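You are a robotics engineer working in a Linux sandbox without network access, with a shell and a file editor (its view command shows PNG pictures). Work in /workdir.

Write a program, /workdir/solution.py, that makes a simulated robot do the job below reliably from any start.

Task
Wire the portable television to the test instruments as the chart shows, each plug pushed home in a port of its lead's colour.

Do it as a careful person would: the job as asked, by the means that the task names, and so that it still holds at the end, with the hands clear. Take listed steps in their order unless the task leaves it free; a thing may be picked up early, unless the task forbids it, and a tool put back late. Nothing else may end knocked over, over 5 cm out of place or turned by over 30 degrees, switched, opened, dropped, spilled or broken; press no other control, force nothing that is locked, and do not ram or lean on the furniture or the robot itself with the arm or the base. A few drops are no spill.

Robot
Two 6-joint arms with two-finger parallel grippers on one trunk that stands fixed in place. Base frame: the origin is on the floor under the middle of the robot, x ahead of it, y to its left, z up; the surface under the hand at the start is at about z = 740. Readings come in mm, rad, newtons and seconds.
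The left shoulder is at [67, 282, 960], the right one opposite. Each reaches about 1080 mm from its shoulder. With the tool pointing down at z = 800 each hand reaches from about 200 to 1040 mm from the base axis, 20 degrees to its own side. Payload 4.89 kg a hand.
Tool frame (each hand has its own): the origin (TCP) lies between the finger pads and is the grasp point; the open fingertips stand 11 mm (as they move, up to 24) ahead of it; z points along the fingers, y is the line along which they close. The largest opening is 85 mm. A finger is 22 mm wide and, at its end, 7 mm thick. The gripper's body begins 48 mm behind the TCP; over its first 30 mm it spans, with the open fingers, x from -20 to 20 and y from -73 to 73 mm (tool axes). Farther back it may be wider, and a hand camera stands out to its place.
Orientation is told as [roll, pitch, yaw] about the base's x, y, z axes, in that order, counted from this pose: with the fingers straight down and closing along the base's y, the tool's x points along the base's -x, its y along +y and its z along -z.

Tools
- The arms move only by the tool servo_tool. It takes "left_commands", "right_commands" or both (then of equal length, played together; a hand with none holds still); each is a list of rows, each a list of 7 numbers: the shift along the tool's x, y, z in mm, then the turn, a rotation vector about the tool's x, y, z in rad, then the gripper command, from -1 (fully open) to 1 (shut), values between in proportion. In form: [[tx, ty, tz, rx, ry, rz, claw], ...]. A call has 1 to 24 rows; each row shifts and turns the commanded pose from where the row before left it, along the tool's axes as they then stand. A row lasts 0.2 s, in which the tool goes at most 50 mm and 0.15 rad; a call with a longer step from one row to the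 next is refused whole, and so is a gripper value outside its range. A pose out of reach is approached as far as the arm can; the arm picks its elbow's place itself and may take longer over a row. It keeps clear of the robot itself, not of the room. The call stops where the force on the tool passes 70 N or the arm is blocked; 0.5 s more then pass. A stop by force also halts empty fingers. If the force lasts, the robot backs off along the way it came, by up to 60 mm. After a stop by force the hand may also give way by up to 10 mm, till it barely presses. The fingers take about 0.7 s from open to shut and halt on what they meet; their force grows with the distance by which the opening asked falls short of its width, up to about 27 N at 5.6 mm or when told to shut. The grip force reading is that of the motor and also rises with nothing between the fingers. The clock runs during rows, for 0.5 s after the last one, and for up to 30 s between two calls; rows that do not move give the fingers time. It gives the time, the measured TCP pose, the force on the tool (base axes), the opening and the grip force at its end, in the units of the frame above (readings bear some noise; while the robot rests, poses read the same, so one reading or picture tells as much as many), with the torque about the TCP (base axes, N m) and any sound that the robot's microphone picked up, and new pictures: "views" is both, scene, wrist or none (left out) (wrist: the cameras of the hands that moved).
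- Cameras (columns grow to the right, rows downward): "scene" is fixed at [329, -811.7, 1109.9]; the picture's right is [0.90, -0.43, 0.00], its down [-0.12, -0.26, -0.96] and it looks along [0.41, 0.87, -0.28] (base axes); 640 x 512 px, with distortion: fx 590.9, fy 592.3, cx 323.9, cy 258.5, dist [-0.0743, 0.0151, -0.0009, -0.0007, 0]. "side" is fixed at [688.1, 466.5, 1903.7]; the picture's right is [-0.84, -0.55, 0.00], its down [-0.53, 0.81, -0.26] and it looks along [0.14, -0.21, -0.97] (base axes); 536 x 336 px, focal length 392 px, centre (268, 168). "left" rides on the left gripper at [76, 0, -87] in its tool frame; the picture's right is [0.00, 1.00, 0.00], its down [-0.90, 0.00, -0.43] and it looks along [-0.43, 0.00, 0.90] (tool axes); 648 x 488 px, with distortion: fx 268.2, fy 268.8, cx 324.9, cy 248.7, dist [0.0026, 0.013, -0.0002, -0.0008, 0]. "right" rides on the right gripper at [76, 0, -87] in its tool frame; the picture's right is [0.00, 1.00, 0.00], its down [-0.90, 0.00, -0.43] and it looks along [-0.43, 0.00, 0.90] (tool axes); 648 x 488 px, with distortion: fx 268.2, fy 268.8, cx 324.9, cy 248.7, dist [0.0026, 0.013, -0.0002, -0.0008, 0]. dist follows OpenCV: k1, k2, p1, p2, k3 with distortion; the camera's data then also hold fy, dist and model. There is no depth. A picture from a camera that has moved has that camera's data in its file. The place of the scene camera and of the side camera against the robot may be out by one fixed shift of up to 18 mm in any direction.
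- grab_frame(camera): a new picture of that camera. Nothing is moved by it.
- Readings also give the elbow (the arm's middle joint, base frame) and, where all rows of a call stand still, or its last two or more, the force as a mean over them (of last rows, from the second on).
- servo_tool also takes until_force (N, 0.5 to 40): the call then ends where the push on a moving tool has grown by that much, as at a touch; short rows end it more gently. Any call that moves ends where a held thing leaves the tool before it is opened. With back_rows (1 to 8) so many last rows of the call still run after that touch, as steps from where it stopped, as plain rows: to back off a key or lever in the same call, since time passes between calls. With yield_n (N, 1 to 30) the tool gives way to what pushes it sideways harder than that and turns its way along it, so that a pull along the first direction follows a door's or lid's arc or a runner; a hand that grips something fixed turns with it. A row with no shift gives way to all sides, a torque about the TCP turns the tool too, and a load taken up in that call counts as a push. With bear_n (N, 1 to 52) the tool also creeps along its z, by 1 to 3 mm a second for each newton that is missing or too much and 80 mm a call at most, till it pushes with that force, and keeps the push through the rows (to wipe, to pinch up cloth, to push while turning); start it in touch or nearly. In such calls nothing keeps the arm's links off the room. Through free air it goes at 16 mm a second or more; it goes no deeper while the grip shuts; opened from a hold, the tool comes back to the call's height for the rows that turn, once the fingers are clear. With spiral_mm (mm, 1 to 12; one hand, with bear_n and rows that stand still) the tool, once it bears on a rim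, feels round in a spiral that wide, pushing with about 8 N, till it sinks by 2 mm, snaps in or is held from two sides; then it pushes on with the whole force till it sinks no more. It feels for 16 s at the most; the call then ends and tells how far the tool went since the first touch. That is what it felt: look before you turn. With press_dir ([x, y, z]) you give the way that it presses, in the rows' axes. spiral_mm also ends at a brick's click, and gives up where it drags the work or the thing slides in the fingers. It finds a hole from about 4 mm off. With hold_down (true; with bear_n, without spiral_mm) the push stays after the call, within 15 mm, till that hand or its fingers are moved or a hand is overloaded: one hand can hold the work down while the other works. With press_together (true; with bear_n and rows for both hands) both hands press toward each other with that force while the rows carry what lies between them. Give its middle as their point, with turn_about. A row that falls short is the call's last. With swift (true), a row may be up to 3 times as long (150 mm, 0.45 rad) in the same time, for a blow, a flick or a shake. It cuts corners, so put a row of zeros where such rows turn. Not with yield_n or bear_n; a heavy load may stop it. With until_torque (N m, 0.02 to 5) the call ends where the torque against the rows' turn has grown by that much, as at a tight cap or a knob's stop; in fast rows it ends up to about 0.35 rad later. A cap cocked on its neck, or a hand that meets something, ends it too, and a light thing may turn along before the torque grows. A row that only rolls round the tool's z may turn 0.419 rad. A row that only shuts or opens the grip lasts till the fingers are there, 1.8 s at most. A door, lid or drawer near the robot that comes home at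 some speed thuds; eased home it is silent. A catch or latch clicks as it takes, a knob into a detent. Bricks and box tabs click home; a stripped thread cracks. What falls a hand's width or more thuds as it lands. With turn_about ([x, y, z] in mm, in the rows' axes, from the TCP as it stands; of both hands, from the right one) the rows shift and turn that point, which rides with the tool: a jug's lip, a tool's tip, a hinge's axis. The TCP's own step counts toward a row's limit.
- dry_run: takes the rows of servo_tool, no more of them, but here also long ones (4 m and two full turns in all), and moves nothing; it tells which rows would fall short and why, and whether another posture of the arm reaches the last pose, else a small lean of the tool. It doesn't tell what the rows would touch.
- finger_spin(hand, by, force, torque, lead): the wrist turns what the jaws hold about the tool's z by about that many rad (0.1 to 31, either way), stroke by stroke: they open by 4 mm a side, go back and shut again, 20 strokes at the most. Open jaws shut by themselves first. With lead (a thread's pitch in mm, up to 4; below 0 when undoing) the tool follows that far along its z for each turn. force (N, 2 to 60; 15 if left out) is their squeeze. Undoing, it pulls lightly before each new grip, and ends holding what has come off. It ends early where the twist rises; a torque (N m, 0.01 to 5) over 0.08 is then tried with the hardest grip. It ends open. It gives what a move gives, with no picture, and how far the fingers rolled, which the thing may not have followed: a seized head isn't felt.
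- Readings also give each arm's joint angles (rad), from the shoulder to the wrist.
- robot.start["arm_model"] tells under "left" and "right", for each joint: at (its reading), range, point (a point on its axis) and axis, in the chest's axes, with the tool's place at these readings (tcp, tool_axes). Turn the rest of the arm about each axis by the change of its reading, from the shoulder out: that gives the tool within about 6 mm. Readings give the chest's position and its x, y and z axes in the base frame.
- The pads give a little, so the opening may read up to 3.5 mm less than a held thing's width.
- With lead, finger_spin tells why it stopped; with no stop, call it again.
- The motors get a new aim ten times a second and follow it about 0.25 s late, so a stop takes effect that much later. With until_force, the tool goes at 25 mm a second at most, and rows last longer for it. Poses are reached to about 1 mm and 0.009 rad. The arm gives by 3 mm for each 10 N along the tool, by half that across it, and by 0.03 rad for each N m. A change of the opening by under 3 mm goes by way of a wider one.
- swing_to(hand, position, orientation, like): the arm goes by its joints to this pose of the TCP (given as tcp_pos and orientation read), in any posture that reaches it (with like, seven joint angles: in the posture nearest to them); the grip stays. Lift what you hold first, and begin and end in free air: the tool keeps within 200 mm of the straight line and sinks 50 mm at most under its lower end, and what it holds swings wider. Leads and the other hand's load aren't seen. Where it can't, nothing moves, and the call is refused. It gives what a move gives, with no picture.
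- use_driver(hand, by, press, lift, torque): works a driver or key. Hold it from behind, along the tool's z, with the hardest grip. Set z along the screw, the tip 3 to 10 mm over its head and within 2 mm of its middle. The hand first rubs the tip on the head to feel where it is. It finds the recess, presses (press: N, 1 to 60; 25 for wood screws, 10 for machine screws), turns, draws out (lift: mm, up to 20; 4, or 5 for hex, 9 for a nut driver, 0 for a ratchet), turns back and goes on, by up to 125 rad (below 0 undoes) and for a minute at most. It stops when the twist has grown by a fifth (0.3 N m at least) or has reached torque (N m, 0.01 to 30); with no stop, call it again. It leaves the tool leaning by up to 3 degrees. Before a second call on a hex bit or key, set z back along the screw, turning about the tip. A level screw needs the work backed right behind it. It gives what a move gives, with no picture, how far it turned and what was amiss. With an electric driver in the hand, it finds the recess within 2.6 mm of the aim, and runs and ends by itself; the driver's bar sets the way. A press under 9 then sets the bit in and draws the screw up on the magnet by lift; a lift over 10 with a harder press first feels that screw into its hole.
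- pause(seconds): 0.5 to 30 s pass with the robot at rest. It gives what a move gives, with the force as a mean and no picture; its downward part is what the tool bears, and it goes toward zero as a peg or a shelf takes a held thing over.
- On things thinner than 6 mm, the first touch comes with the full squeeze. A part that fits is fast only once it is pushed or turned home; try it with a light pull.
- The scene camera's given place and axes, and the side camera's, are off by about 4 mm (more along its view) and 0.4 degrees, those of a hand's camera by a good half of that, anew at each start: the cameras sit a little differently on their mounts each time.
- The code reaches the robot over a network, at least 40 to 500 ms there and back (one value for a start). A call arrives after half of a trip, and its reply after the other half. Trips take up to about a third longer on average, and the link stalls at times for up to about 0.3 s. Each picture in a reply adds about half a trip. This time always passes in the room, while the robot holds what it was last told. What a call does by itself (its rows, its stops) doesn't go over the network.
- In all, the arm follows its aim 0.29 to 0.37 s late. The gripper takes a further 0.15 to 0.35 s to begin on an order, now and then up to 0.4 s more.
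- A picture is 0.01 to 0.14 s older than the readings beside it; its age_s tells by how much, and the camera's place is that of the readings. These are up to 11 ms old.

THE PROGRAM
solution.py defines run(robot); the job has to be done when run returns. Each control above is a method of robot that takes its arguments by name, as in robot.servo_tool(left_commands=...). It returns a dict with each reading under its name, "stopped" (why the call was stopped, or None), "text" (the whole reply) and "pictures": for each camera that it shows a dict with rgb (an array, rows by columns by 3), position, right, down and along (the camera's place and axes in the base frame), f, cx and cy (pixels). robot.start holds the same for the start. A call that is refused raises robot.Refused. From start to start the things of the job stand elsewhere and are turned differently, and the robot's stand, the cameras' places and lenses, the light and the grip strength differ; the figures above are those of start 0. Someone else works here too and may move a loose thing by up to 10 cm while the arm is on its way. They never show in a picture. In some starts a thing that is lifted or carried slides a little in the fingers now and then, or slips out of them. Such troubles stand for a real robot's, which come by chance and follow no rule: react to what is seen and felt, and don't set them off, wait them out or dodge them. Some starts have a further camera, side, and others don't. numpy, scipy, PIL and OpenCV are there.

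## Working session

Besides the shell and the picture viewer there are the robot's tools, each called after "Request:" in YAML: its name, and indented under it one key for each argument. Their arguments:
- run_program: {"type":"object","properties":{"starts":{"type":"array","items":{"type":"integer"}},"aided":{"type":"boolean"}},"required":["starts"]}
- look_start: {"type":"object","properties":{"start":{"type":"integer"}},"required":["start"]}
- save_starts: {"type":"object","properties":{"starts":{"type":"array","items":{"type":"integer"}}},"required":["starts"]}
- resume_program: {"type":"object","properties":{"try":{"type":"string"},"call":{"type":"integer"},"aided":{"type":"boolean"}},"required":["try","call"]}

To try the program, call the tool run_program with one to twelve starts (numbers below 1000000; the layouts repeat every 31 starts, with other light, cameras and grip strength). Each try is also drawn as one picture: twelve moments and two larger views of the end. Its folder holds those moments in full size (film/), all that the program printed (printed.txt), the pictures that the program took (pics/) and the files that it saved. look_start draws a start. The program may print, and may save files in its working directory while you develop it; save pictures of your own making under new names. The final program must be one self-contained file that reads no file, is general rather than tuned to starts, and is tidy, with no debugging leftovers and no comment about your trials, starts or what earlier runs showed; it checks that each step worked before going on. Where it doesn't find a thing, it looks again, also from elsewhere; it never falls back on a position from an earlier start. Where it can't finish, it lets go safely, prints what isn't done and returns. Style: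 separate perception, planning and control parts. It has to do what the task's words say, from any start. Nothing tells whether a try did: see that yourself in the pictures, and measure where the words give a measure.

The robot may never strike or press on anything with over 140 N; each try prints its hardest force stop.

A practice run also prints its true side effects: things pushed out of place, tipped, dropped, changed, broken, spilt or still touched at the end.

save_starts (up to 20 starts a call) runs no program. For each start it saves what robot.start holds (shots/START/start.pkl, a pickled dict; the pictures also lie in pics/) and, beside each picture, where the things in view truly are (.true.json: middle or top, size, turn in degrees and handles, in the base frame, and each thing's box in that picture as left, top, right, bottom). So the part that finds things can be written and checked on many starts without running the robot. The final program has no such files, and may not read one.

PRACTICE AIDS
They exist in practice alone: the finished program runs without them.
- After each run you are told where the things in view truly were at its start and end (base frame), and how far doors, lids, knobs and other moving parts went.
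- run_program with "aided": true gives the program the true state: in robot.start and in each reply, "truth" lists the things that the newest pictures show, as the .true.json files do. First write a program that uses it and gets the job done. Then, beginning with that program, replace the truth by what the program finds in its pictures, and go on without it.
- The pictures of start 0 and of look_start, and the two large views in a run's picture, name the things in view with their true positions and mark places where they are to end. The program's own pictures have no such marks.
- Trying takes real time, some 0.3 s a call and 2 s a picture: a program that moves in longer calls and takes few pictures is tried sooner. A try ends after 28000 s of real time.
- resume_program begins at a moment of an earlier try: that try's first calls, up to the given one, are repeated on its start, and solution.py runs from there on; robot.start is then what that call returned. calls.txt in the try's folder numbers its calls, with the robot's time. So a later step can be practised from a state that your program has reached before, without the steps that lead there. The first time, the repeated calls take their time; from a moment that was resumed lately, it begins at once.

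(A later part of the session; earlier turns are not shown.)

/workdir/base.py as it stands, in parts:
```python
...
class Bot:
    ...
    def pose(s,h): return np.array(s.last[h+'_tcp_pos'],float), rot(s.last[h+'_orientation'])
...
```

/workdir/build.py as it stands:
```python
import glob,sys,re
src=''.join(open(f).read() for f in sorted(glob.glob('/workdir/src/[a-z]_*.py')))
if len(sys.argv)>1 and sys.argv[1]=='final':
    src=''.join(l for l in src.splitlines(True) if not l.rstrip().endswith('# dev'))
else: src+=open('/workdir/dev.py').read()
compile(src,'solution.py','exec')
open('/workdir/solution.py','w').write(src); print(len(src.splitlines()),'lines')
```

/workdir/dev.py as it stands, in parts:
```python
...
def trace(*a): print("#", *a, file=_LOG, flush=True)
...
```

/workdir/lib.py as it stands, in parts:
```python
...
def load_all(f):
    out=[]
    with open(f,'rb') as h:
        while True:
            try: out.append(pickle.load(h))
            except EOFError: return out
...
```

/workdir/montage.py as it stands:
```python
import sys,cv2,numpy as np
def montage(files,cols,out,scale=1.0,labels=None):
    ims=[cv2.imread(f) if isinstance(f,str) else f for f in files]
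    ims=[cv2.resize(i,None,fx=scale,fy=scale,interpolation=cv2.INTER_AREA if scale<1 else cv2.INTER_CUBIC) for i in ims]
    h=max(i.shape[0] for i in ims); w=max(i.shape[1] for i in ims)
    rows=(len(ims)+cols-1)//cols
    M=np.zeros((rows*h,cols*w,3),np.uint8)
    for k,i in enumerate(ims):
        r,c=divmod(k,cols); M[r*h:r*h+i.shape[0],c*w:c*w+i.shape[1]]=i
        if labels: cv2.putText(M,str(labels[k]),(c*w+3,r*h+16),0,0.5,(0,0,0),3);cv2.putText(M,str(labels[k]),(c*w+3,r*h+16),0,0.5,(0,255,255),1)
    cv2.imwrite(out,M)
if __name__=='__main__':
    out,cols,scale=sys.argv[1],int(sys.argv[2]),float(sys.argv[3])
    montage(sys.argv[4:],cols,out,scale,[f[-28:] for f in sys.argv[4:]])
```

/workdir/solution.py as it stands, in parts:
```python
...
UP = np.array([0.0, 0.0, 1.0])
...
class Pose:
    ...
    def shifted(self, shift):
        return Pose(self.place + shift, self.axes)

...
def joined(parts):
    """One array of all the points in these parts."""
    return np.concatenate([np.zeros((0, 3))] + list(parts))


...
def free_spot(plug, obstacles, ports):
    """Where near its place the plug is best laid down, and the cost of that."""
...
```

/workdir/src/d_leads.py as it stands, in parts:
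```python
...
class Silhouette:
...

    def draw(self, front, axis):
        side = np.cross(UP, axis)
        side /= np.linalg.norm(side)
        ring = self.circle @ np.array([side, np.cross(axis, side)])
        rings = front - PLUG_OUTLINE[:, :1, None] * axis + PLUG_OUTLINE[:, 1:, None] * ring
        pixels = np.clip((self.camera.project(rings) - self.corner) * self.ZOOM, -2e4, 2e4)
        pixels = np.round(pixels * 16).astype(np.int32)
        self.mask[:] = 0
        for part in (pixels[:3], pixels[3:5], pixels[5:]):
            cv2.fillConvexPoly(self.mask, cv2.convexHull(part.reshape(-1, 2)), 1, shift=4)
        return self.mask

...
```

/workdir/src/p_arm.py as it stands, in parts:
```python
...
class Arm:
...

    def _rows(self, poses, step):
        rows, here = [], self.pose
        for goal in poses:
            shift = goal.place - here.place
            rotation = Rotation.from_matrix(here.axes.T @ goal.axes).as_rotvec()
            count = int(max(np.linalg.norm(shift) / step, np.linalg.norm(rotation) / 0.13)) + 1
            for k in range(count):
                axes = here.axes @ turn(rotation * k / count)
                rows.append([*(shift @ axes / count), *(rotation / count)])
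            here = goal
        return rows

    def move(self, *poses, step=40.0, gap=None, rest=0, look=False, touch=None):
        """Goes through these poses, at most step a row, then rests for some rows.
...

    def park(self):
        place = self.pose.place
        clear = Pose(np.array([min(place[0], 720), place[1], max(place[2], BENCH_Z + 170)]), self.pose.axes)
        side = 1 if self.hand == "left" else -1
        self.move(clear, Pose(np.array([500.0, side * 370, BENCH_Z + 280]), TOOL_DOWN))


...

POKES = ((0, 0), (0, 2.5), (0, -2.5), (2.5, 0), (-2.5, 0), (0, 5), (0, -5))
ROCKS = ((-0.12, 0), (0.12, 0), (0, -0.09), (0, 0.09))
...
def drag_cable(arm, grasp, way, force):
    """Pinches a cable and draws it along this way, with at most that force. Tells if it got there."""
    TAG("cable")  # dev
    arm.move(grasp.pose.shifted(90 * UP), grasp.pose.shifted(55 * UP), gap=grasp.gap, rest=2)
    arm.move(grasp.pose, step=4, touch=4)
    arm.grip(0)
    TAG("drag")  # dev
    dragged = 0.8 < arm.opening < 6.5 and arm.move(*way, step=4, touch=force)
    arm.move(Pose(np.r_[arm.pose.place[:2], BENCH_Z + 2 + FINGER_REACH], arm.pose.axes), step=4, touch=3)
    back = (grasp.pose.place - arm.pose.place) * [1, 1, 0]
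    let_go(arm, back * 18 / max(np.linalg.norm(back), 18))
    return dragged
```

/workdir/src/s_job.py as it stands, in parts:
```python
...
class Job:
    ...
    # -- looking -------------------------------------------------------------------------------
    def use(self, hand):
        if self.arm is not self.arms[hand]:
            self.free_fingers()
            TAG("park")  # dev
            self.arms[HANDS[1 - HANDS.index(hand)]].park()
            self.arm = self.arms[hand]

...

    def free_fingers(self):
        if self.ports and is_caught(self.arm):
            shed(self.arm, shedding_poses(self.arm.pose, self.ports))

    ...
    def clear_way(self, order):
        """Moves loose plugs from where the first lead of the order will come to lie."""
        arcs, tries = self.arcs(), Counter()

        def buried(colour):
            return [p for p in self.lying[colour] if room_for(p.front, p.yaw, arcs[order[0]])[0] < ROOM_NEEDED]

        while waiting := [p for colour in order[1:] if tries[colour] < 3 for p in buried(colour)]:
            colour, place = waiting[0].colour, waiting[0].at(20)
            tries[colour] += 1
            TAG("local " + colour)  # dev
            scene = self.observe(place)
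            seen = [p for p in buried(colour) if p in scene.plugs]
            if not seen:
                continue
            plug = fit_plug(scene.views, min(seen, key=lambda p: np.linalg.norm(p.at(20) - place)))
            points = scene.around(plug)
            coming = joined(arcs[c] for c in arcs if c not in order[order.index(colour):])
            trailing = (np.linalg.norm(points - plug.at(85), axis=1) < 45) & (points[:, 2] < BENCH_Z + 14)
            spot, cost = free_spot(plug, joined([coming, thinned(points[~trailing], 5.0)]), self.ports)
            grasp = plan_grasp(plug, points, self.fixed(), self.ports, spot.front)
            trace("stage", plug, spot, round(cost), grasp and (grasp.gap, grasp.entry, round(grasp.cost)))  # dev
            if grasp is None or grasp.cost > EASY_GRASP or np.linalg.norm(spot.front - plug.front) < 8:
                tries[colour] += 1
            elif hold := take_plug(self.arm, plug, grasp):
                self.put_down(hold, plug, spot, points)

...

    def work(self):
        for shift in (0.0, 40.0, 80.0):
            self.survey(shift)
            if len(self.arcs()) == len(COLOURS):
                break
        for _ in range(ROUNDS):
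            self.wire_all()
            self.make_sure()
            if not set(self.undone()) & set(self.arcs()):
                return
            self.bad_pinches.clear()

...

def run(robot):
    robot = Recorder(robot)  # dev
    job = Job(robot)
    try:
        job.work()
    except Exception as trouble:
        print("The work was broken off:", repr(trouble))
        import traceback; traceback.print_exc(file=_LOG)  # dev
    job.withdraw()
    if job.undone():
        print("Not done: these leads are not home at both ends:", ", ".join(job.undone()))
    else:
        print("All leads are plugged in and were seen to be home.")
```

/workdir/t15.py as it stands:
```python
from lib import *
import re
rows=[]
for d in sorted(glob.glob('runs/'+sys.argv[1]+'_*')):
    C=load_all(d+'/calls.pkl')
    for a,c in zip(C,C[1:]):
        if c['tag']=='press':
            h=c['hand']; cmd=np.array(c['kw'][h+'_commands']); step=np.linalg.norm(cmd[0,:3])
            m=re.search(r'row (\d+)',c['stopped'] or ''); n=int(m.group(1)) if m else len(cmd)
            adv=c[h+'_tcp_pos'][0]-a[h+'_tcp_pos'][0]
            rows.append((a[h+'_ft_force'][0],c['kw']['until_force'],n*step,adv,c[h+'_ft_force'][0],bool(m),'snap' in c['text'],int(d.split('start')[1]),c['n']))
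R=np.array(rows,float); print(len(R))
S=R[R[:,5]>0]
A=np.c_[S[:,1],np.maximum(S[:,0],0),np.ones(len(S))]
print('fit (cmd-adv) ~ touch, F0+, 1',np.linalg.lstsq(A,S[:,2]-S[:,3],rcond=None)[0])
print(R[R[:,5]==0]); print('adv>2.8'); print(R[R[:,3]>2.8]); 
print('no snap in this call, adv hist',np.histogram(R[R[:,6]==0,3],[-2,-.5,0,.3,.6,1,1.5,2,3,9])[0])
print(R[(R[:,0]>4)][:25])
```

```bash
cd /workdir && python3 - <<'E'
def sub(p,pairs):
    s=open(p).read()
    for a,b in pairs:
        assert s.count(a)==1,(p,a,s.count(a)); s=s.replace(a,b)
    open(p,'w').write(s)
sub('src/s_job.py',[
("spot, cost = free_spot(plug, joined([coming","spot, _ = free_spot(plug, joined([coming"),
('trace("stage", plug, spot, round(cost), ','trace("stage", plug, spot, '),
("    def work(self):\n",'    def work(self):\n        """Surveys the bench, then wires and checks till all is home or the rounds are used up."""\n'),
("def run(robot):\n",'def run(robot):\n    """Does the job, takes the hands clear, and tells what isn\'t done."""\n'),
("    def use(self, hand):\n",'    def use(self, hand):\n        """Makes this the working hand, with the other one out of its way."""\n'),
("    def free_fingers(self):\n",'    def free_fingers(self):\n        """Makes sure that no cable hangs on the working hand."""\n'),
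])
sub('src/p_arm.py',[
("    def _rows(self, poses, step):\n",'    def _rows(self, poses, step):\n        """Shifts and turns, each in the tool\'s axes as they then stand, that lead through these poses."""\n'),
("    def park(self):\n",'    def park(self):\n        """Takes the hand up and back to its own side, clear of the bench."""\n'),
("POKES = (","# Offsets, aside and up, at which the pin tries for the hole; turns, in pitch and yaw, that free a jam.\nPOKES = ("),
("    arm.move(grasp.pose.shifted(90 * UP)","    arm.move(grasp.pose.shifted(90 * UP)"),
])
sub('src/d_leads.py',[
("    def draw(self, front, axis):\n",'    def draw(self, front, axis):\n        """The mask of the pixels that a plug covers in this pose."""\n'),
])
E
python3 build.py final && sed -n 1487p solution.py; awk 'length>112{print FILENAME": "FNR": "length}' solution.py; python3 build.py
```

```text
1789 lines
    def survey(self, shift=0.0):
solution.py: 851: 113
solution.py: 1492: 116
solution.py: 1585: 114
solution.py: 1772: 114
1877 lines
```

Request:
run_program:
  starts: [62,63,65,69,71,73,74,75,77,99,104,70]

```text
start 62: the program ran to its end; ended at 1256 s after 409 calls; force stops 0; side effects: none; picture: runs/015_start62/film.png
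truly, at the start (base frame, mm): black test lead middle [676.0, 376.0, 745.0]; black plug middle [762.0, 425.0, 747.0], turned 128.0 degrees; black plug middle [792.0, 384.0, 746.0], turned 92.0 degrees; white test lead middle [698.0, 287.0, 743.0]; white plug middle [817.0, 280.0, 746.0], turned -104.0 degrees; white plug middle [797.0, 237.0, 746.0], turned -103.0 degrees; yellow test lead middle [665.0, 129.0, 743.0]; yellow plug middle [762.0, 190.0, 746.0], turned -72.0 degrees; yellow plug middle [783.0, 147.0, 746.0], turned -70.0 degrees; red test lead middle [649.0, 83.0, 744.0]; red plug middle [766.0, 89.0, 747.0], turned -96.0 degrees; red plug middle [758.0, 42.0, 746.0], turned -100.0 degrees; green test lead middle [687.0, -28.0, 743.0]; green plug middle [797.0, -67.0, 746.0], turned -121.0 degrees; green plug middle [773.0, -108.0, 746.0], turned -121.0 degrees; blue test lead middle [653.0, -192.0, 743.0]
truly, at the end (base frame, mm): black test lead middle [797.0, 307.0, 772.0]; black plug middle [872.0, 447.0, 776.0], turned 90.0 degrees; black plug middle [875.0, 167.0, 776.0], turned 88.0 degrees; white test lead middle [773.0, 246.0, 759.0]; white plug middle [864.0, 358.0, 776.0], turned -90.0 degrees; white plug middle [875.0, 129.0, 776.0], turned -92.0 degrees; yellow test lead middle [774.0, 191.0, 759.0]; yellow plug middle [867.0, 313.0, 776.0], turned -90.0 degrees; yellow plug middle [877.0, 89.0, 776.0], turned -90.0 degrees; red test lead middle [772.0, 168.0, 760.0]; red plug middle [867.0, 268.0, 776.0], turned -90.0 degrees; red plug middle [877.0, 50.0, 776.0], turned -91.0 degrees; green test lead middle [779.0, -104.0, 758.0]; green plug middle [878.0, 11.0, 776.0], turned -90.0 degrees; green plug middle [877.0, -220.0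, 776.0], turned -90.0 degrees; blue test lead middle [782.0, -149.0, 757.0]
All leads are plugged in and were seen to be home.

start 63: the program ran to its end; ended at 1285 s after 394 calls; force stops 0; side effects: none; picture: runs/015_start63/film.png
truly, at the start (base frame, mm): black test lead middle [730.0, 302.0, 743.0]; black plug middle [836.0, 346.0, 746.0], turned -80.0 degrees; black plug middle [845.0, 299.0, 746.0], turned -80.0 degrees; white test lead middle [679.0, 191.0, 743.0]; white plug middle [788.0, 231.0, 746.0], turned -82.0 degrees; white plug middle [794.0, 183.0, 746.0], turned -82.0 degrees; yellow test lead middle [681.0, 61.0, 744.0]; yellow plug middle [789.0, 124.0, 746.0], turned -68.0 degrees; yellow plug middle [789.0, 76.0, 746.0], turned -68.0 degrees; red test lead middle [664.0, 6.0, 745.0]; red plug middle [793.0, -3.0, 746.0], turned -98.0 degrees; red plug middle [756.0, -42.0, 746.0], turned -102.0 degrees; green test lead middle [630.0, -49.0, 742.0]; green plug middle [737.0, -92.0, 746.0], turned -123.0 degrees; green plug middle [714.0, -132.0, 746.0], turned -124.0 degrees; blue test lead middle [620.0, -227.0, 741.0]
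truly, at the end (base frame, mm): black test lead middle [815.0, 252.0, 771.0]; black plug middle [875.0, 117.0, 776.0], turned -92.0 degrees; black plug middle [875.0, 387.0, 776.0], turned -88.0 degrees; white test lead middle [781.0, 198.0, 758.0]; white plug middle [876.0, 307.0, 776.0], turned -90.0 degrees; white plug middle [876.0, 78.0, 776.0], turned -90.0 degrees; yellow test lead middle [795.0, 164.0, 762.0]; yellow plug middle [878.0, 262.0, 776.0], turned -90.0 degrees; yellow plug middle [877.0, 39.0, 776.0], turned -91.0 degrees; red test lead middle [786.0, 113.0, 767.0]; red plug middle [878.0, 217.0, 776.0], turned -90.0 degrees; red plug middle [878.0, 0.0, 776.0], turned -91.0 degrees; green test lead middle [779.0, -154.0, 759.0]; green plug middle [877.0, -39.0, 776.0], turned -90.0 degrees; green plug middle [877.0, -270.0, 776.0], turned -91.0 degrees; blue test lead middle [782.0, -196.0, 757.0]
All leads are plugged in and were seen to be home.

start 65: the program ran to its end; ended at 1406 s after 429 calls; force stops 0; side effects: none; picture: runs/015_start65/film.png
truly, at the start (base frame, mm): black test lead middle [715.0, 343.0, 743.0]; black plug middle [799.0, 422.0, 746.0], turned -59.0 degrees; black plug middle [824.0, 381.0, 746.0], turned -59.0 degrees; white test lead middle [729.0, 244.0, 743.0]; white plug middle [841.0, 274.0, 746.0], turned -85.0 degrees; white plug middle [842.0, 226.0, 746.0], turned -86.0 degrees; yellow test lead middle [672.0, 142.0, 745.0]; yellow plug middle [788.0, 161.0, 746.0], turned 104.0 degrees; yellow plug middle [772.0, 114.0, 748.0], turned 66.0 degrees; red test lead middle [666.0, -8.0, 743.0]; red plug middle [776.0, 33.0, 746.0], turned -81.0 degrees; red plug middle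 [783.0, -14.0, 746.0], turned -82.0 degrees; green test lead middle [713.0, -84.0, 743.0]; green plug middle [825.0, -48.0, 746.0], turned -83.0 degrees; green plug middle [829.0, -96.0, 746.0], turned -84.0 degrees; blue test lead middle [650.0, -254.0, 743.0]
truly, at the end (base frame, mm): black test lead middle [791.0, 245.0, 762.0]; black plug middle [875.0, 387.0, 776.0], turned -89.0 degrees; black plug middle [875.0, 117.0, 776.0], turned -91.0 degrees; white test lead middle [785.0, 207.0, 759.0]; white plug middle [876.0, 307.0, 776.0], turned -90.0 degrees; white plug middle [876.0, 78.0, 776.0], turned -91.0 degrees; yellow test lead middle [810.0, 153.0, 769.0]; yellow plug middle [878.0, 261.0, 776.0], turned 91.0 degrees; yellow plug middle [877.0, 39.0, 776.0], turned 90.0 degrees; red test lead middle [777.0, 110.0, 759.0]; red plug middle [878.0, 217.0, 776.0], turned -90.0 degrees; red plug middle [877.0, 0.0, 776.0], turned -91.0 degrees; green test lead middle [779.0, -154.0, 757.0]; green plug middle [877.0, -39.0, 776.0], turned -90.0 degrees; green plug middle [877.0, -270.0, 776.0], turned -90.0 degrees; blue test lead middle [781.0, -199.0, 759.0]
All leads are plugged in and were seen to be home.

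start 69: the program ran to its end; ended at 1274 s after 381 calls; force stops 0; side effects: none; picture: runs/015_start69/film.png
truly, at the start (base frame, mm): black test lead middle [730.0, 410.0, 743.0]; black plug middle [825.0, 474.0, 746.0], turned -68.0 degrees; black plug middle [843.0, 430.0, 746.0], turned -68.0 degrees; white test lead middle [712.0, 278.0, 744.0]; white plug middle [802.0, 335.0, 746.0], turned -73.0 degrees; white plug middle [838.0, 290.0, 746.0], turned -78.0 degrees; yellow test lead middle [715.0, 251.0, 744.0]; yellow plug middle [832.0, 249.0, 747.0], turned -102.0 degrees; yellow plug middle [822.0, 202.0, 746.0], turned -103.0 degrees; red test lead middle [693.0, 37.0, 743.0]; red plug middle [803.0, 76.0, 746.0], turned -83.0 degrees; red plug middle [809.0, 28.0, 746.0], turned -83.0 degrees; green test lead middle [652.0, -69.0, 743.0]; green plug middle [767.0, -48.0, 746.0], turned -91.0 degrees; green plug middle [766.0, -95.0, 746.0], turned -91.0 degrees; blue test lead middle [668.0, -186.0, 743.0]
truly, at the end (base frame, mm): black test lead middle [789.0, 303.0, 762.0]; black plug middle [875.0, 438.0, 776.0], turned -90.0 degrees; black plug middle [875.0, 167.0, 776.0], turned -91.0 degrees; white test lead middle [779.0, 243.0, 757.0]; white plug middle [876.0, 357.0, 776.0], turned -90.0 degrees; white plug middle [876.0, 128.0, 776.0], turned -91.0 degrees; yellow test lead middle [785.0, 189.0, 758.0]; yellow plug middle [878.0, 311.0, 776.0], turned -90.0 degrees; yellow plug middle [877.0, 89.0, 776.0], turned -91.0 degrees; red test lead middle [777.0, 162.0, 758.0]; red plug middle [878.0, 267.0, 776.0], turned -90.0 degrees; red plug middle [878.0, 50.0, 776.0], turned -90.0 degrees; green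 test lead middle [779.0, -104.0, 758.0]; green plug middle [878.0, 11.0, 776.0], turned -90.0 degrees; green plug middle [877.0, -220.0, 776.0], turned -90.0 degrees; blue test lead middle [782.0, -148.0, 758.0]
All leads are plugged in and were seen to be home.

start 71: the program ran to its end; ended at 1136 s after 351 calls; force stops 0; side effects: none; picture: runs/015_start71/film.png
truly, at the start (base frame, mm): black test lead middle [730.0, 371.0, 743.0]; black plug middle [841.0, 401.0, 746.0], turned -87.0 degrees; black plug middle [843.0, 353.0, 746.0], turned -87.0 degrees; white test lead middle [664.0, 257.0, 743.0]; white plug middle [779.0, 278.0, 746.0], turned -90.0 degrees; white plug middle [774.0, 229.0, 746.0], turned -91.0 degrees; yellow test lead middle [707.0, 162.0, 743.0]; yellow plug middle [822.0, 183.0, 746.0], turned -90.0 degrees; yellow plug middle [822.0, 141.0, 746.0], turned -89.0 degrees; red test lead middle [653.0, 10.0, 744.0]; red plug middle [771.0, 38.0, 746.0], turned -88.0 degrees; red plug middle [763.0, -23.0, 749.0], turned -93.0 degrees; green test lead middle [711.0, -39.0, 743.0]; green plug middle [825.0, -62.0, 746.0], turned -113.0 degrees; green plug middle [807.0, -106.0, 746.0], turned -114.0 degrees; blue test lead middle [656.0, -155.0, 743.0]
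truly, at the end (base frame, mm): black test lead middle [789.0, 252.0, 763.0]; black plug middle [875.0, 117.0, 776.0], turned -91.0 degrees; white test lead middle [779.0, 190.0, 758.0]; white plug middle [876.0, 307.0, 776.0], turned -90.0 degrees; white plug middle [875.0, 78.0, 776.0], turned -91.0 degrees; yellow test lead middle [781.0, 163.0, 759.0]; yellow plug middle [877.0, 39.0, 776.0], turned -90.0 degrees; red test lead middle [776.0, 109.0, 760.0]; red plug middle [878.0, 217.0, 776.0], turned -90.0 degrees; red plug middle [878.0, 0.0, 776.0], turned -90.0 degrees; green test lead middle [779.0, -154.0, 757.0]; green plug middle [877.0, -39.0, 776.0], turned -90.0 degrees; green plug middle [877.0, -270.0, 776.0], turned -90.0 degrees; blue test lead middle [782.0, -198.0, 759.0]; blue plug middle [877.0, -78.0, 776.0], turned -90.0 degrees; blue plug middle [877.0, -320.0, 776.0], turned -90.0 degrees
All leads are plugged in and were seen to be home.

start 73: the program ran to its end; ended at 1379 s after 420 calls; force stops 0; side effects: none; picture: runs/015_start73/film.png
truly, at the start (base frame, mm): black test lead middle [676.0, 385.0, 744.0]; black plug middle [791.0, 420.0, 746.0], turned -83.0 degrees; black plug middle [784.0, 376.0, 746.0], turned -85.0 degrees; white test lead middle [715.0, 321.0, 744.0]; white plug middle [830.0, 331.0, 746.0], turned -96.0 degrees; white plug middle [824.0, 283.0, 746.0], turned -97.0 degrees; yellow test lead middle [698.0, 176.0, 743.0]; yellow plug middle [815.0, 188.0, 746.0], turned -96.0 degrees; yellow plug middle [810.0, 141.0, 746.0], turned -96.0 degrees; red test lead middle [710.0, -19.0, 743.0]; red plug middle [810.0, 42.0, 746.0], turned -71.0 degrees; red plug middle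 [826.0, -3.0, 746.0], turned -71.0 degrees; green test lead middle [697.0, -78.0, 744.0]; green plug middle [811.0, -52.0, 746.0], turned -85.0 degrees; green plug middle [812.0, -100.0, 746.0], turned -90.0 degrees; blue test lead middle [687.0, -200.0, 743.0]
truly, at the end (base frame, mm): black test lead middle [790.0, 303.0, 762.0]; black plug middle [875.0, 438.0, 776.0], turned -90.0 degrees; black plug middle [875.0, 167.0, 776.0], turned -92.0 degrees; white test lead middle [779.0, 242.0, 758.0]; white plug middle [876.0, 357.0, 776.0], turned -90.0 degrees; white plug middle [876.0, 128.0, 776.0], turned -91.0 degrees; yellow test lead middle [778.0, 203.0, 758.0]; yellow plug middle [878.0, 312.0, 776.0], turned -90.0 degrees; yellow plug middle [877.0, 89.0, 776.0], turned -91.0 degrees; red test lead middle [781.0, 151.0, 771.0]; red plug middle [877.0, 50.0, 776.0], turned 89.0 degrees; red plug middle [878.0, 266.0, 776.0], turned -89.0 degrees; green test lead middle [781.0, -111.0, 758.0]; green plug middle [877.0, 10.0, 776.0], turned -89.0 degrees; green plug middle [877.0, -220.0, 776.0], turned -91.0 degrees; blue test lead middle [782.0, -139.0, 760.0]
All leads are plugged in and were seen to be home.

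start 74: the program ran to its end; ended at 1440 s after 431 calls; force stops 0; side effects: none; picture: runs/015_start74/film.png
truly, at the start (base frame, mm): black test lead middle [705.0, 370.0, 743.0]; black plug middle [819.0, 380.0, 746.0], turned -97.0 degrees; black plug middle [814.0, 332.0, 746.0], turned -97.0 degrees; white test lead middle [701.0, 169.0, 743.0]; white plug middle [806.0, 219.0, 746.0], turned -76.0 degrees; white plug middle [816.0, 172.0, 746.0], turned -75.0 degrees; yellow test lead middle [695.0, 136.0, 745.0]; yellow plug middle [802.0, 59.0, 746.0], turned -130.0 degrees; yellow plug middle [752.0, 56.0, 746.0], turned -125.0 degrees; red test lead middle [668.0, -25.0, 743.0]; red plug middle [784.0, -40.0, 746.0], turned -109.0 degrees; red plug middle [768.0, -85.0, 746.0], turned -109.0 degrees; green test lead middle [690.0, -127.0, 743.0]; green plug middle [807.0, -132.0, 746.0], turned -104.0 degrees; green plug middle [795.0, -178.0, 746.0], turned -104.0 degrees; blue test lead middle [638.0, -308.0, 744.0]
truly, at the end (base frame, mm): black test lead middle [785.0, 200.0, 763.0]; black plug middle [875.0, 338.0, 776.0], turned -90.0 degrees; black plug middle [861.0, 60.0, 776.0], turned -90.0 degrees; white test lead middle [774.0, 142.0, 756.0]; white plug middle [876.0, 257.0, 776.0], turned -90.0 degrees; white plug middle [862.0, 22.0, 775.0], turned -90.0 degrees; yellow test lead middle [773.0, 98.0, 758.0]; yellow plug middle [878.0, 211.0, 776.0], turned -90.0 degrees; yellow plug middle [865.0, -17.0, 776.0], turned -89.0 degrees; red test lead middle [772.0, 59.0, 761.0]; red plug middle [878.0, 167.0, 776.0], turned -90.0 degrees; red plug middle [866.0, -57.0, 776.0], turned -89.0 degrees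; green test lead middle [775.0, -222.0, 757.0]; green plug middle [867.0, -96.0, 776.0], turned -88.0 degrees; green plug middle [877.0, -320.0, 776.0], turned -90.0 degrees; blue test lead middle [776.0, -260.0, 760.0]
All leads are plugged in and were seen to be home.

start 75: the program ran to its end; ended at 1407 s after 414 calls; force stops 0; side effects: none; picture: runs/015_start75/film.png
truly, at the start (base frame, mm): black test lead middle [722.0, 275.0, 743.0]; black plug middle [816.0, 341.0, 746.0], turned -67.0 degrees; black plug middle [835.0, 296.0, 746.0], turned -67.0 degrees; white test lead middle [692.0, 176.0, 743.0]; white plug middle [811.0, 199.0, 746.0], turned -89.0 degrees; white plug middle [798.0, 152.0, 746.0], turned -89.0 degrees; yellow test lead middle [722.0, 78.0, 743.0]; yellow plug middle [830.0, 117.0, 746.0], turned -79.0 degrees; yellow plug middle [841.0, 71.0, 746.0], turned -86.0 degrees; red test lead middle [649.0, -1.0, 743.0]; red plug middle [766.0, 10.0, 746.0], turned -97.0 degrees; red plug middle [760.0, -37.0, 746.0], turned -97.0 degrees; green test lead middle [717.0, -107.0, 743.0]; green plug middle [832.0, -90.0, 746.0], turned -93.0 degrees; green plug middle [830.0, -137.0, 746.0], turned -93.0 degrees; blue test lead middle [655.0, -222.0, 743.0]
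truly, at the end (base frame, mm): black test lead middle [789.0, 202.0, 765.0]; black plug middle [875.0, 338.0, 776.0], turned -90.0 degrees; black plug middle [875.0, 67.0, 776.0], turned -91.0 degrees; white test lead middle [779.0, 133.0, 760.0]; white plug middle [875.0, 256.0, 776.0], turned -87.0 degrees; white plug middle [875.0, 28.0, 776.0], turned -90.0 degrees; yellow test lead middle [782.0, 100.0, 761.0]; yellow plug middle [878.0, 211.0, 776.0], turned -90.0 degrees; yellow plug middle [878.0, -11.0, 776.0], turned -90.0 degrees; red test lead middle [778.0, 72.0, 762.0]; red plug middle [877.0, 167.0, 776.0], turned -90.0 degrees; red plug middle [877.0, -50.0, 776.0], turned -91.0 degrees; green test lead middle [779.0, -206.0, 757.0]; green plug middle [877.0, -90.0, 776.0], turned -89.0 degrees; green plug middle [877.0, -320.0, 776.0], turned -90.0 degrees; blue test lead middle [807.0, -246.0, 766.0]
All leads are plugged in and were seen to be home.

start 77: the program ran to its end; ended at 1225 s after 377 calls; force stops 0; side effects: none; picture: runs/015_start77/film.png
truly, at the start (base frame, mm): black test lead middle [713.0, 300.0, 743.0]; black plug middle [780.0, 386.0, 746.0], turned -56.0 degrees; black plug middle [828.0, 345.0, 746.0], turned -56.0 degrees; white test lead middle [719.0, 275.0, 745.0]; white plug middle [840.0, 274.0, 747.0], turned -96.0 degrees; white plug middle [817.0, 228.0, 746.0], turned -102.0 degrees; yellow test lead middle [680.0, 108.0, 743.0]; yellow plug middle [787.0, 156.0, 746.0], turned -78.0 degrees; yellow plug middle [797.0, 109.0, 746.0], turned -78.0 degrees; red test lead middle [703.0, 4.0, 743.0]; red plug middle [819.0, 18.0, 746.0], turned -95.0 degrees; red plug middle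 [814.0, -30.0, 746.0], turned -95.0 degrees; green test lead middle [699.0, -167.0, 743.0]; green plug middle [783.0, -85.0, 746.0], turned -58.0 degrees; green plug middle [809.0, -126.0, 746.0], turned -58.0 degrees; blue test lead middle [717.0, -294.0, 743.0]
truly, at the end (base frame, mm): black test lead middle [789.0, 252.0, 763.0]; black plug middle [875.0, 387.0, 776.0], turned -89.0 degrees; black plug middle [875.0, 117.0, 776.0], turned -91.0 degrees; white test lead middle [779.0, 193.0, 759.0]; white plug middle [876.0, 307.0, 776.0], turned -90.0 degrees; white plug middle [876.0, 78.0, 776.0], turned -90.0 degrees; yellow test lead middle [778.0, 150.0, 757.0]; yellow plug middle [878.0, 262.0, 776.0], turned -90.0 degrees; yellow plug middle [878.0, 39.0, 776.0], turned -90.0 degrees; red test lead middle [776.0, 110.0, 760.0]; red plug middle [878.0, 217.0, 776.0], turned -90.0 degrees; red plug middle [878.0, 0.0, 776.0], turned -90.0 degrees; green test lead middle [780.0, -154.0, 757.0]; green plug middle [878.0, -39.0, 776.0], turned -90.0 degrees; green plug middle [877.0, -270.0, 776.0], turned -90.0 degrees; blue test lead middle [782.0, -199.0, 759.0]
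All leads are plugged in and were seen to be home.

start 99: the program ran to its end; ended at 1487 s after 409 calls; force stops 0; side effects: none; picture: runs/015_start99/film.png
truly, at the start (base frame, mm): black test lead middle [698.0, 317.0, 743.0]; black plug middle [795.0, 380.0, 746.0], turned -69.0 degrees; black plug middle [812.0, 335.0, 746.0], turned -69.0 degrees; white test lead middle [703.0, 206.0, 743.0]; white plug middle [803.0, 264.0, 746.0], turned -71.0 degrees; white plug middle [818.0, 219.0, 746.0], turned -71.0 degrees; yellow test lead middle [631.0, 149.0, 743.0]; yellow plug middle [764.0, 163.0, 747.0], turned -86.0 degrees; yellow plug middle [719.0, 89.0, 746.0], turned -105.0 degrees; red test lead middle [719.0, 31.0, 743.0]; red plug middle [835.0, -8.0, 746.0], turned -116.0 degrees; red plug middle [805.0, -38.0, 746.0], turned -118.0 degrees; green test lead middle [629.0, -125.0, 744.0]; green plug middle [739.0, -79.0, 746.0], turned -79.0 degrees; green plug middle [744.0, -129.0, 747.0], turned -81.0 degrees; blue test lead middle [679.0, -173.0, 743.0]
truly, at the end (base frame, mm): black test lead middle [787.0, 247.0, 763.0]; black plug middle [868.0, 392.0, 776.0], turned -86.0 degrees; black plug middle [875.0, 117.0, 776.0], turned -91.0 degrees; white test lead middle [785.0, 207.0, 760.0]; white plug middle [876.0, 307.0, 776.0], turned -90.0 degrees; white plug middle [876.0, 78.0, 776.0], turned -91.0 degrees; yellow test lead middle [778.0, 151.0, 757.0]; yellow plug middle [878.0, 262.0, 776.0], turned -90.0 degrees; yellow plug middle [877.0, 39.0, 776.0], turned -91.0 degrees; red test lead middle [776.0, 110.0, 759.0]; red plug middle [878.0, 217.0, 776.0], turned -90.0 degrees; red plug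 middle [877.0, 0.0, 776.0], turned -91.0 degrees; green test lead middle [779.0, -156.0, 757.0]; green plug middle [877.0, -39.0, 776.0], turned -90.0 degrees; green plug middle [877.0, -269.0, 776.0], turned -90.0 degrees; blue test lead middle [781.0, -194.0, 759.0]
All leads are plugged in and were seen to be home.

start 104: the program ran to its end; ended at 1373 s after 410 calls; force stops 0; side effects: none; picture: runs/015_start104/film.png
truly, at the start (base frame, mm): black test lead middle [676.0, 385.0, 744.0]; black plug middle [791.0, 420.0, 746.0], turned -83.0 degrees; black plug middle [784.0, 376.0, 746.0], turned -85.0 degrees; white test lead middle [715.0, 321.0, 744.0]; white plug middle [830.0, 331.0, 746.0], turned -96.0 degrees; white plug middle [824.0, 283.0, 746.0], turned -97.0 degrees; yellow test lead middle [698.0, 176.0, 743.0]; yellow plug middle [815.0, 188.0, 746.0], turned -96.0 degrees; yellow plug middle [810.0, 141.0, 746.0], turned -96.0 degrees; red test lead middle [710.0, -19.0, 743.0]; red plug middle [810.0, 42.0, 746.0], turned -71.0 degrees; red plug middle [826.0, -3.0, 746.0], turned -71.0 degrees; green test lead middle [697.0, -78.0, 744.0]; green plug middle [811.0, -52.0, 746.0], turned -85.0 degrees; green plug middle [812.0, -100.0, 746.0], turned -90.0 degrees; blue test lead middle [687.0, -200.0, 743.0]
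truly, at the end (base frame, mm): black test lead middle [790.0, 303.0, 761.0]; black plug middle [875.0, 438.0, 776.0], turned -90.0 degrees; black plug middle [875.0, 167.0, 776.0], turned -91.0 degrees; white test lead middle [779.0, 244.0, 758.0]; white plug middle [876.0, 357.0, 776.0], turned -90.0 degrees; white plug middle [875.0, 128.0, 776.0], turned -91.0 degrees; yellow test lead middle [780.0, 207.0, 757.0]; yellow plug middle [877.0, 312.0, 776.0], turned -90.0 degrees; yellow plug middle [877.0, 89.0, 776.0], turned -91.0 degrees; red test lead middle [782.0, 152.0, 770.0]; red plug middle [878.0, 50.0, 776.0], turned 90.0 degrees; red plug middle [878.0, 267.0, 776.0], turned -90.0 degrees; green test lead middle [782.0, -113.0, 759.0]; green plug middle [877.0, 10.0, 776.0], turned -89.0 degrees; green plug middle [877.0, -220.0, 776.0], turned -90.0 degrees; blue test lead middle [782.0, -140.0, 761.0]
All leads are plugged in and were seen to be home.

start 70: the program ran to its end; ended at 1251 s after 368 calls; force stops 0; side effects: none; picture: runs/015_start70/film.png
truly, at the start (base frame, mm): black test lead middle [709.0, 418.0, 743.0]; black plug middle [822.0, 437.0, 746.0], turned -92.0 degrees; black plug middle [820.0, 389.0, 746.0], turned -92.0 degrees; white test lead middle [714.0, 254.0, 743.0]; white plug middle [828.0, 266.0, 746.0], turned -96.0 degrees; white plug middle [823.0, 218.0, 746.0], turned -96.0 degrees; yellow test lead middle [700.0, 62.0, 743.0]; yellow plug middle [788.0, 125.0, 746.0], turned -52.0 degrees; yellow plug middle [817.0, 87.0, 746.0], turned -52.0 degrees; red test lead middle [642.0, -15.0, 743.0]; red plug middle [752.0, 26.0, 746.0], turned -81.0 degrees; red plug middle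 [759.0, -21.0, 746.0], turned -81.0 degrees; green test lead middle [723.0, -66.0, 743.0]; green plug middle [841.0, -43.0, 746.0], turned -104.0 degrees; green plug middle [830.0, -90.0, 746.0], turned -104.0 degrees; blue test lead middle [702.0, -222.0, 743.0]
truly, at the end (base frame, mm): black test lead middle [792.0, 257.0, 766.0]; black plug middle [875.0, 397.0, 776.0], turned -91.0 degrees; black plug middle [875.0, 117.0, 776.0], turned -91.0 degrees; white test lead middle [771.0, 189.0, 757.0]; white plug middle [859.0, 304.0, 776.0], turned -90.0 degrees; white plug middle [875.0, 78.0, 776.0], turned -91.0 degrees; yellow test lead middle [770.0, 151.0, 758.0]; yellow plug middle [861.0, 259.0, 776.0], turned -90.0 degrees; yellow plug middle [878.0, 39.0, 776.0], turned -90.0 degrees; red test lead middle [768.0, 106.0, 759.0]; red plug middle [861.0, 214.0, 776.0], turned -90.0 degrees; red plug middle [877.0, 0.0, 776.0], turned -90.0 degrees; green test lead middle [780.0, -160.0, 758.0]; green plug middle [877.0, -39.0, 776.0], turned -90.0 degrees; green plug middle [877.0, -270.0, 776.0], turned -91.0 degrees; blue test lead middle [782.0, -200.0, 757.0]
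All leads are plugged in and were seen to be home.
```

```bash
cd /workdir; ls runs | tail -14 | tr '\n' ' '; echo; python3 summ.py 015 | cut -c1-420; python3 t15.py 015 | head -12; python3 - <<'E'
from lib import *
import re
# hardest force readings and the final gaps
for d in sorted(glob.glob('runs/015_*')):
    C=load_all(d+'/calls.pkl')
    f=[(np.linalg.norm(c[c['hand']+'_ft_force']),c['n'],c['tag']) for c in C if c['hand']+'_ft_force' in c]
    gaps=[float(l.split()[3]) for l in open(d+'/log.txt') if l.startswith('# gap')]
    print(d[9:],'max F %.1f @%d %s'%max(f),'gaps',min(gaps),max(gaps),len(gaps))
E
```

```text
014_start45 014_start68 015_start104 015_start62 015_start63 015_start65 015_start69 015_start70 015_start71 015_start73 015_start74 015_start75 015_start77 015_start99 
start62 | WHI st:yel@27 st:yel@41 S S | RED S DRAG@121 S | YEL S S | BLA S DRAG@217 S | GRE st:blu@250 S S | BLU S S | ORA S S == All leads are plugged in and were seen to be home.
start63 | WHI st:yel@27 st:bla@41 S S | YEL S S | BLA S S | RED S S | BLU S S | GRE S down!@292 MISS@294 DRAG@301 S | ORA S S == All leads are plugged in and were seen to be home.
start65 | YEL st:whi@27 -14 -14 ROCK@68 ROCK@70 S S | BLA S S | WHI S carry!@171 FAIL@173 gap:whi-8.0/-73@178 MISS@187 S | RED S S | BLU st:gre@255 st:ora@269 S S | GRE S S | ORA S S == All leads are plugged in and were seen to be home.
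start69 | YEL S S | WHI S S | BLA S S | RED S exit!@183 MISS@185 DRAG@192 S | GRE st:blu@226 S S | BLU S S | ORA S S == All leads are plugged in and were seen to be home.
start70 | YEL st:whi@27 S S | WHI S S | BLA S S | RED S S | GRE st:blu@212 S S | BLU S S | ORA S S == All leads are plugged in and were seen to be home.
start71 | WHI S S | YEL S S | BLA S S | RED S S | BLU st:gre@194 S S | GRE S S | ORA S S == All leads are plugged in and were seen to be home.
start73 | BLU st:gre@28 S S | GRE st:red@89 S DRAG@144 cable!@146 drag!@149 S | WHI st:yel@178 S S | YEL S S | BLA S S | RED S S | ORA S S == All leads are plugged in and were seen to be home.
start74 | YEL S S | WHI S S | BLA S S | RED S S | GRE st:blu@199 st:blu@213 S S | ORA st:blu@267 S S | BLU DRAG@327 drag!@332 DRAG@342 S DRAG@377 cable!@379 SHED@386 S == All leads are plugged in and were seen to be home.
start75 | WHI S enter!@51 MISS@53 S | RED S S | YEL S DRAG@150 cable!@152 let!@158 DRAG@165 S | BLA S S | GRE st:blu@241 st:blu@255 S S | ORA S S | BLU S S == All leads are plugged in and were seen to be home.
start77 | WHI st:yel@27 st:yel@41 S S | YEL S S | BLA S S | RED S S | BLU st:gre@222 S S | GRE S S | ORA S S == All leads are plugged in and were seen to be home.
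start99 | YEL st:whi@27 S S | BLA S down!@108 S | WHI S S | RED S S | GRE st:blu@210 S S | BLU st:ora@265 S DRAG@318 drag!@323 S | ORA S S == All leads are plugged in and were seen to be home.
start104 | BLU st:gre@28 S S | GRE st:red@83 S DRAG@138 drag!@143 let!@146 let!@148 S | WHI st:yel@174 S S | YEL S S | BLA S S | RED S S | ORA S S == All leads are plugged in and were seen to be home.
220
fit (cmd-adv) ~ touch, F0+, 1 [0.3  0.28 1.29]
[[ -2.    15.02  12.     9.2  -10.9    0.     1.    74.   104.  ]]
adv>2.8
[[  4.1   17.     9.75   2.8    0.3    1.     1.   104.   166.  ]
 [  2.2   17.    11.25   5.2   -0.7    1.     1.    65.    72.  ]
 [  3.2   17.     9.75   2.8   -2.6    1.     1.    71.   244.  ]
 [  0.6   17.     9.75   3.8   -2.2    1.     1.    73.   311.  ]
 [ -2.    15.02  12.     9.2  -10.9    0.     1.    74.   104.  ]
 [  5.1   17.    11.25   3.    -0.1    1.     1.    99.   183.  ]
 [  0.7   17.    11.25   5.3   -0.5    1.     1.    99.   342.  ]
 [ -1.2   15.8   10.5    5.2   -2.1    1.     1.    99.   363.  ]]
start104 max F 6.2 @112 push gaps -2.0 1.0 14
start62 max F 8.5 @319 push gaps -3.0 0.0 14
start63 max F 6.9 @196 push gaps -3.0 -0.5 14
start65 max F 7.2 @340 push gaps -8.0 1.0 16
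start69 max F 6.1 @41 push gaps -2.5 1.0 14
start70 max F 7.0 @299 push gaps -1.0 0.5 14
start71 max F 5.7 @61 push gaps -2.0 0.0 14
start73 max F 5.8 @94 shut gaps -2.5 0.5 14
start74 max F 11.1 @104 press gaps -2.0 0.5 14
start75 max F 6.9 @70 push gaps -2.0 1.0 14
start77 max F 4.8 @213 push gaps -3.5 0.5 14
start99 max F 5.5 @182 push gaps -1.5 0.5 14
```

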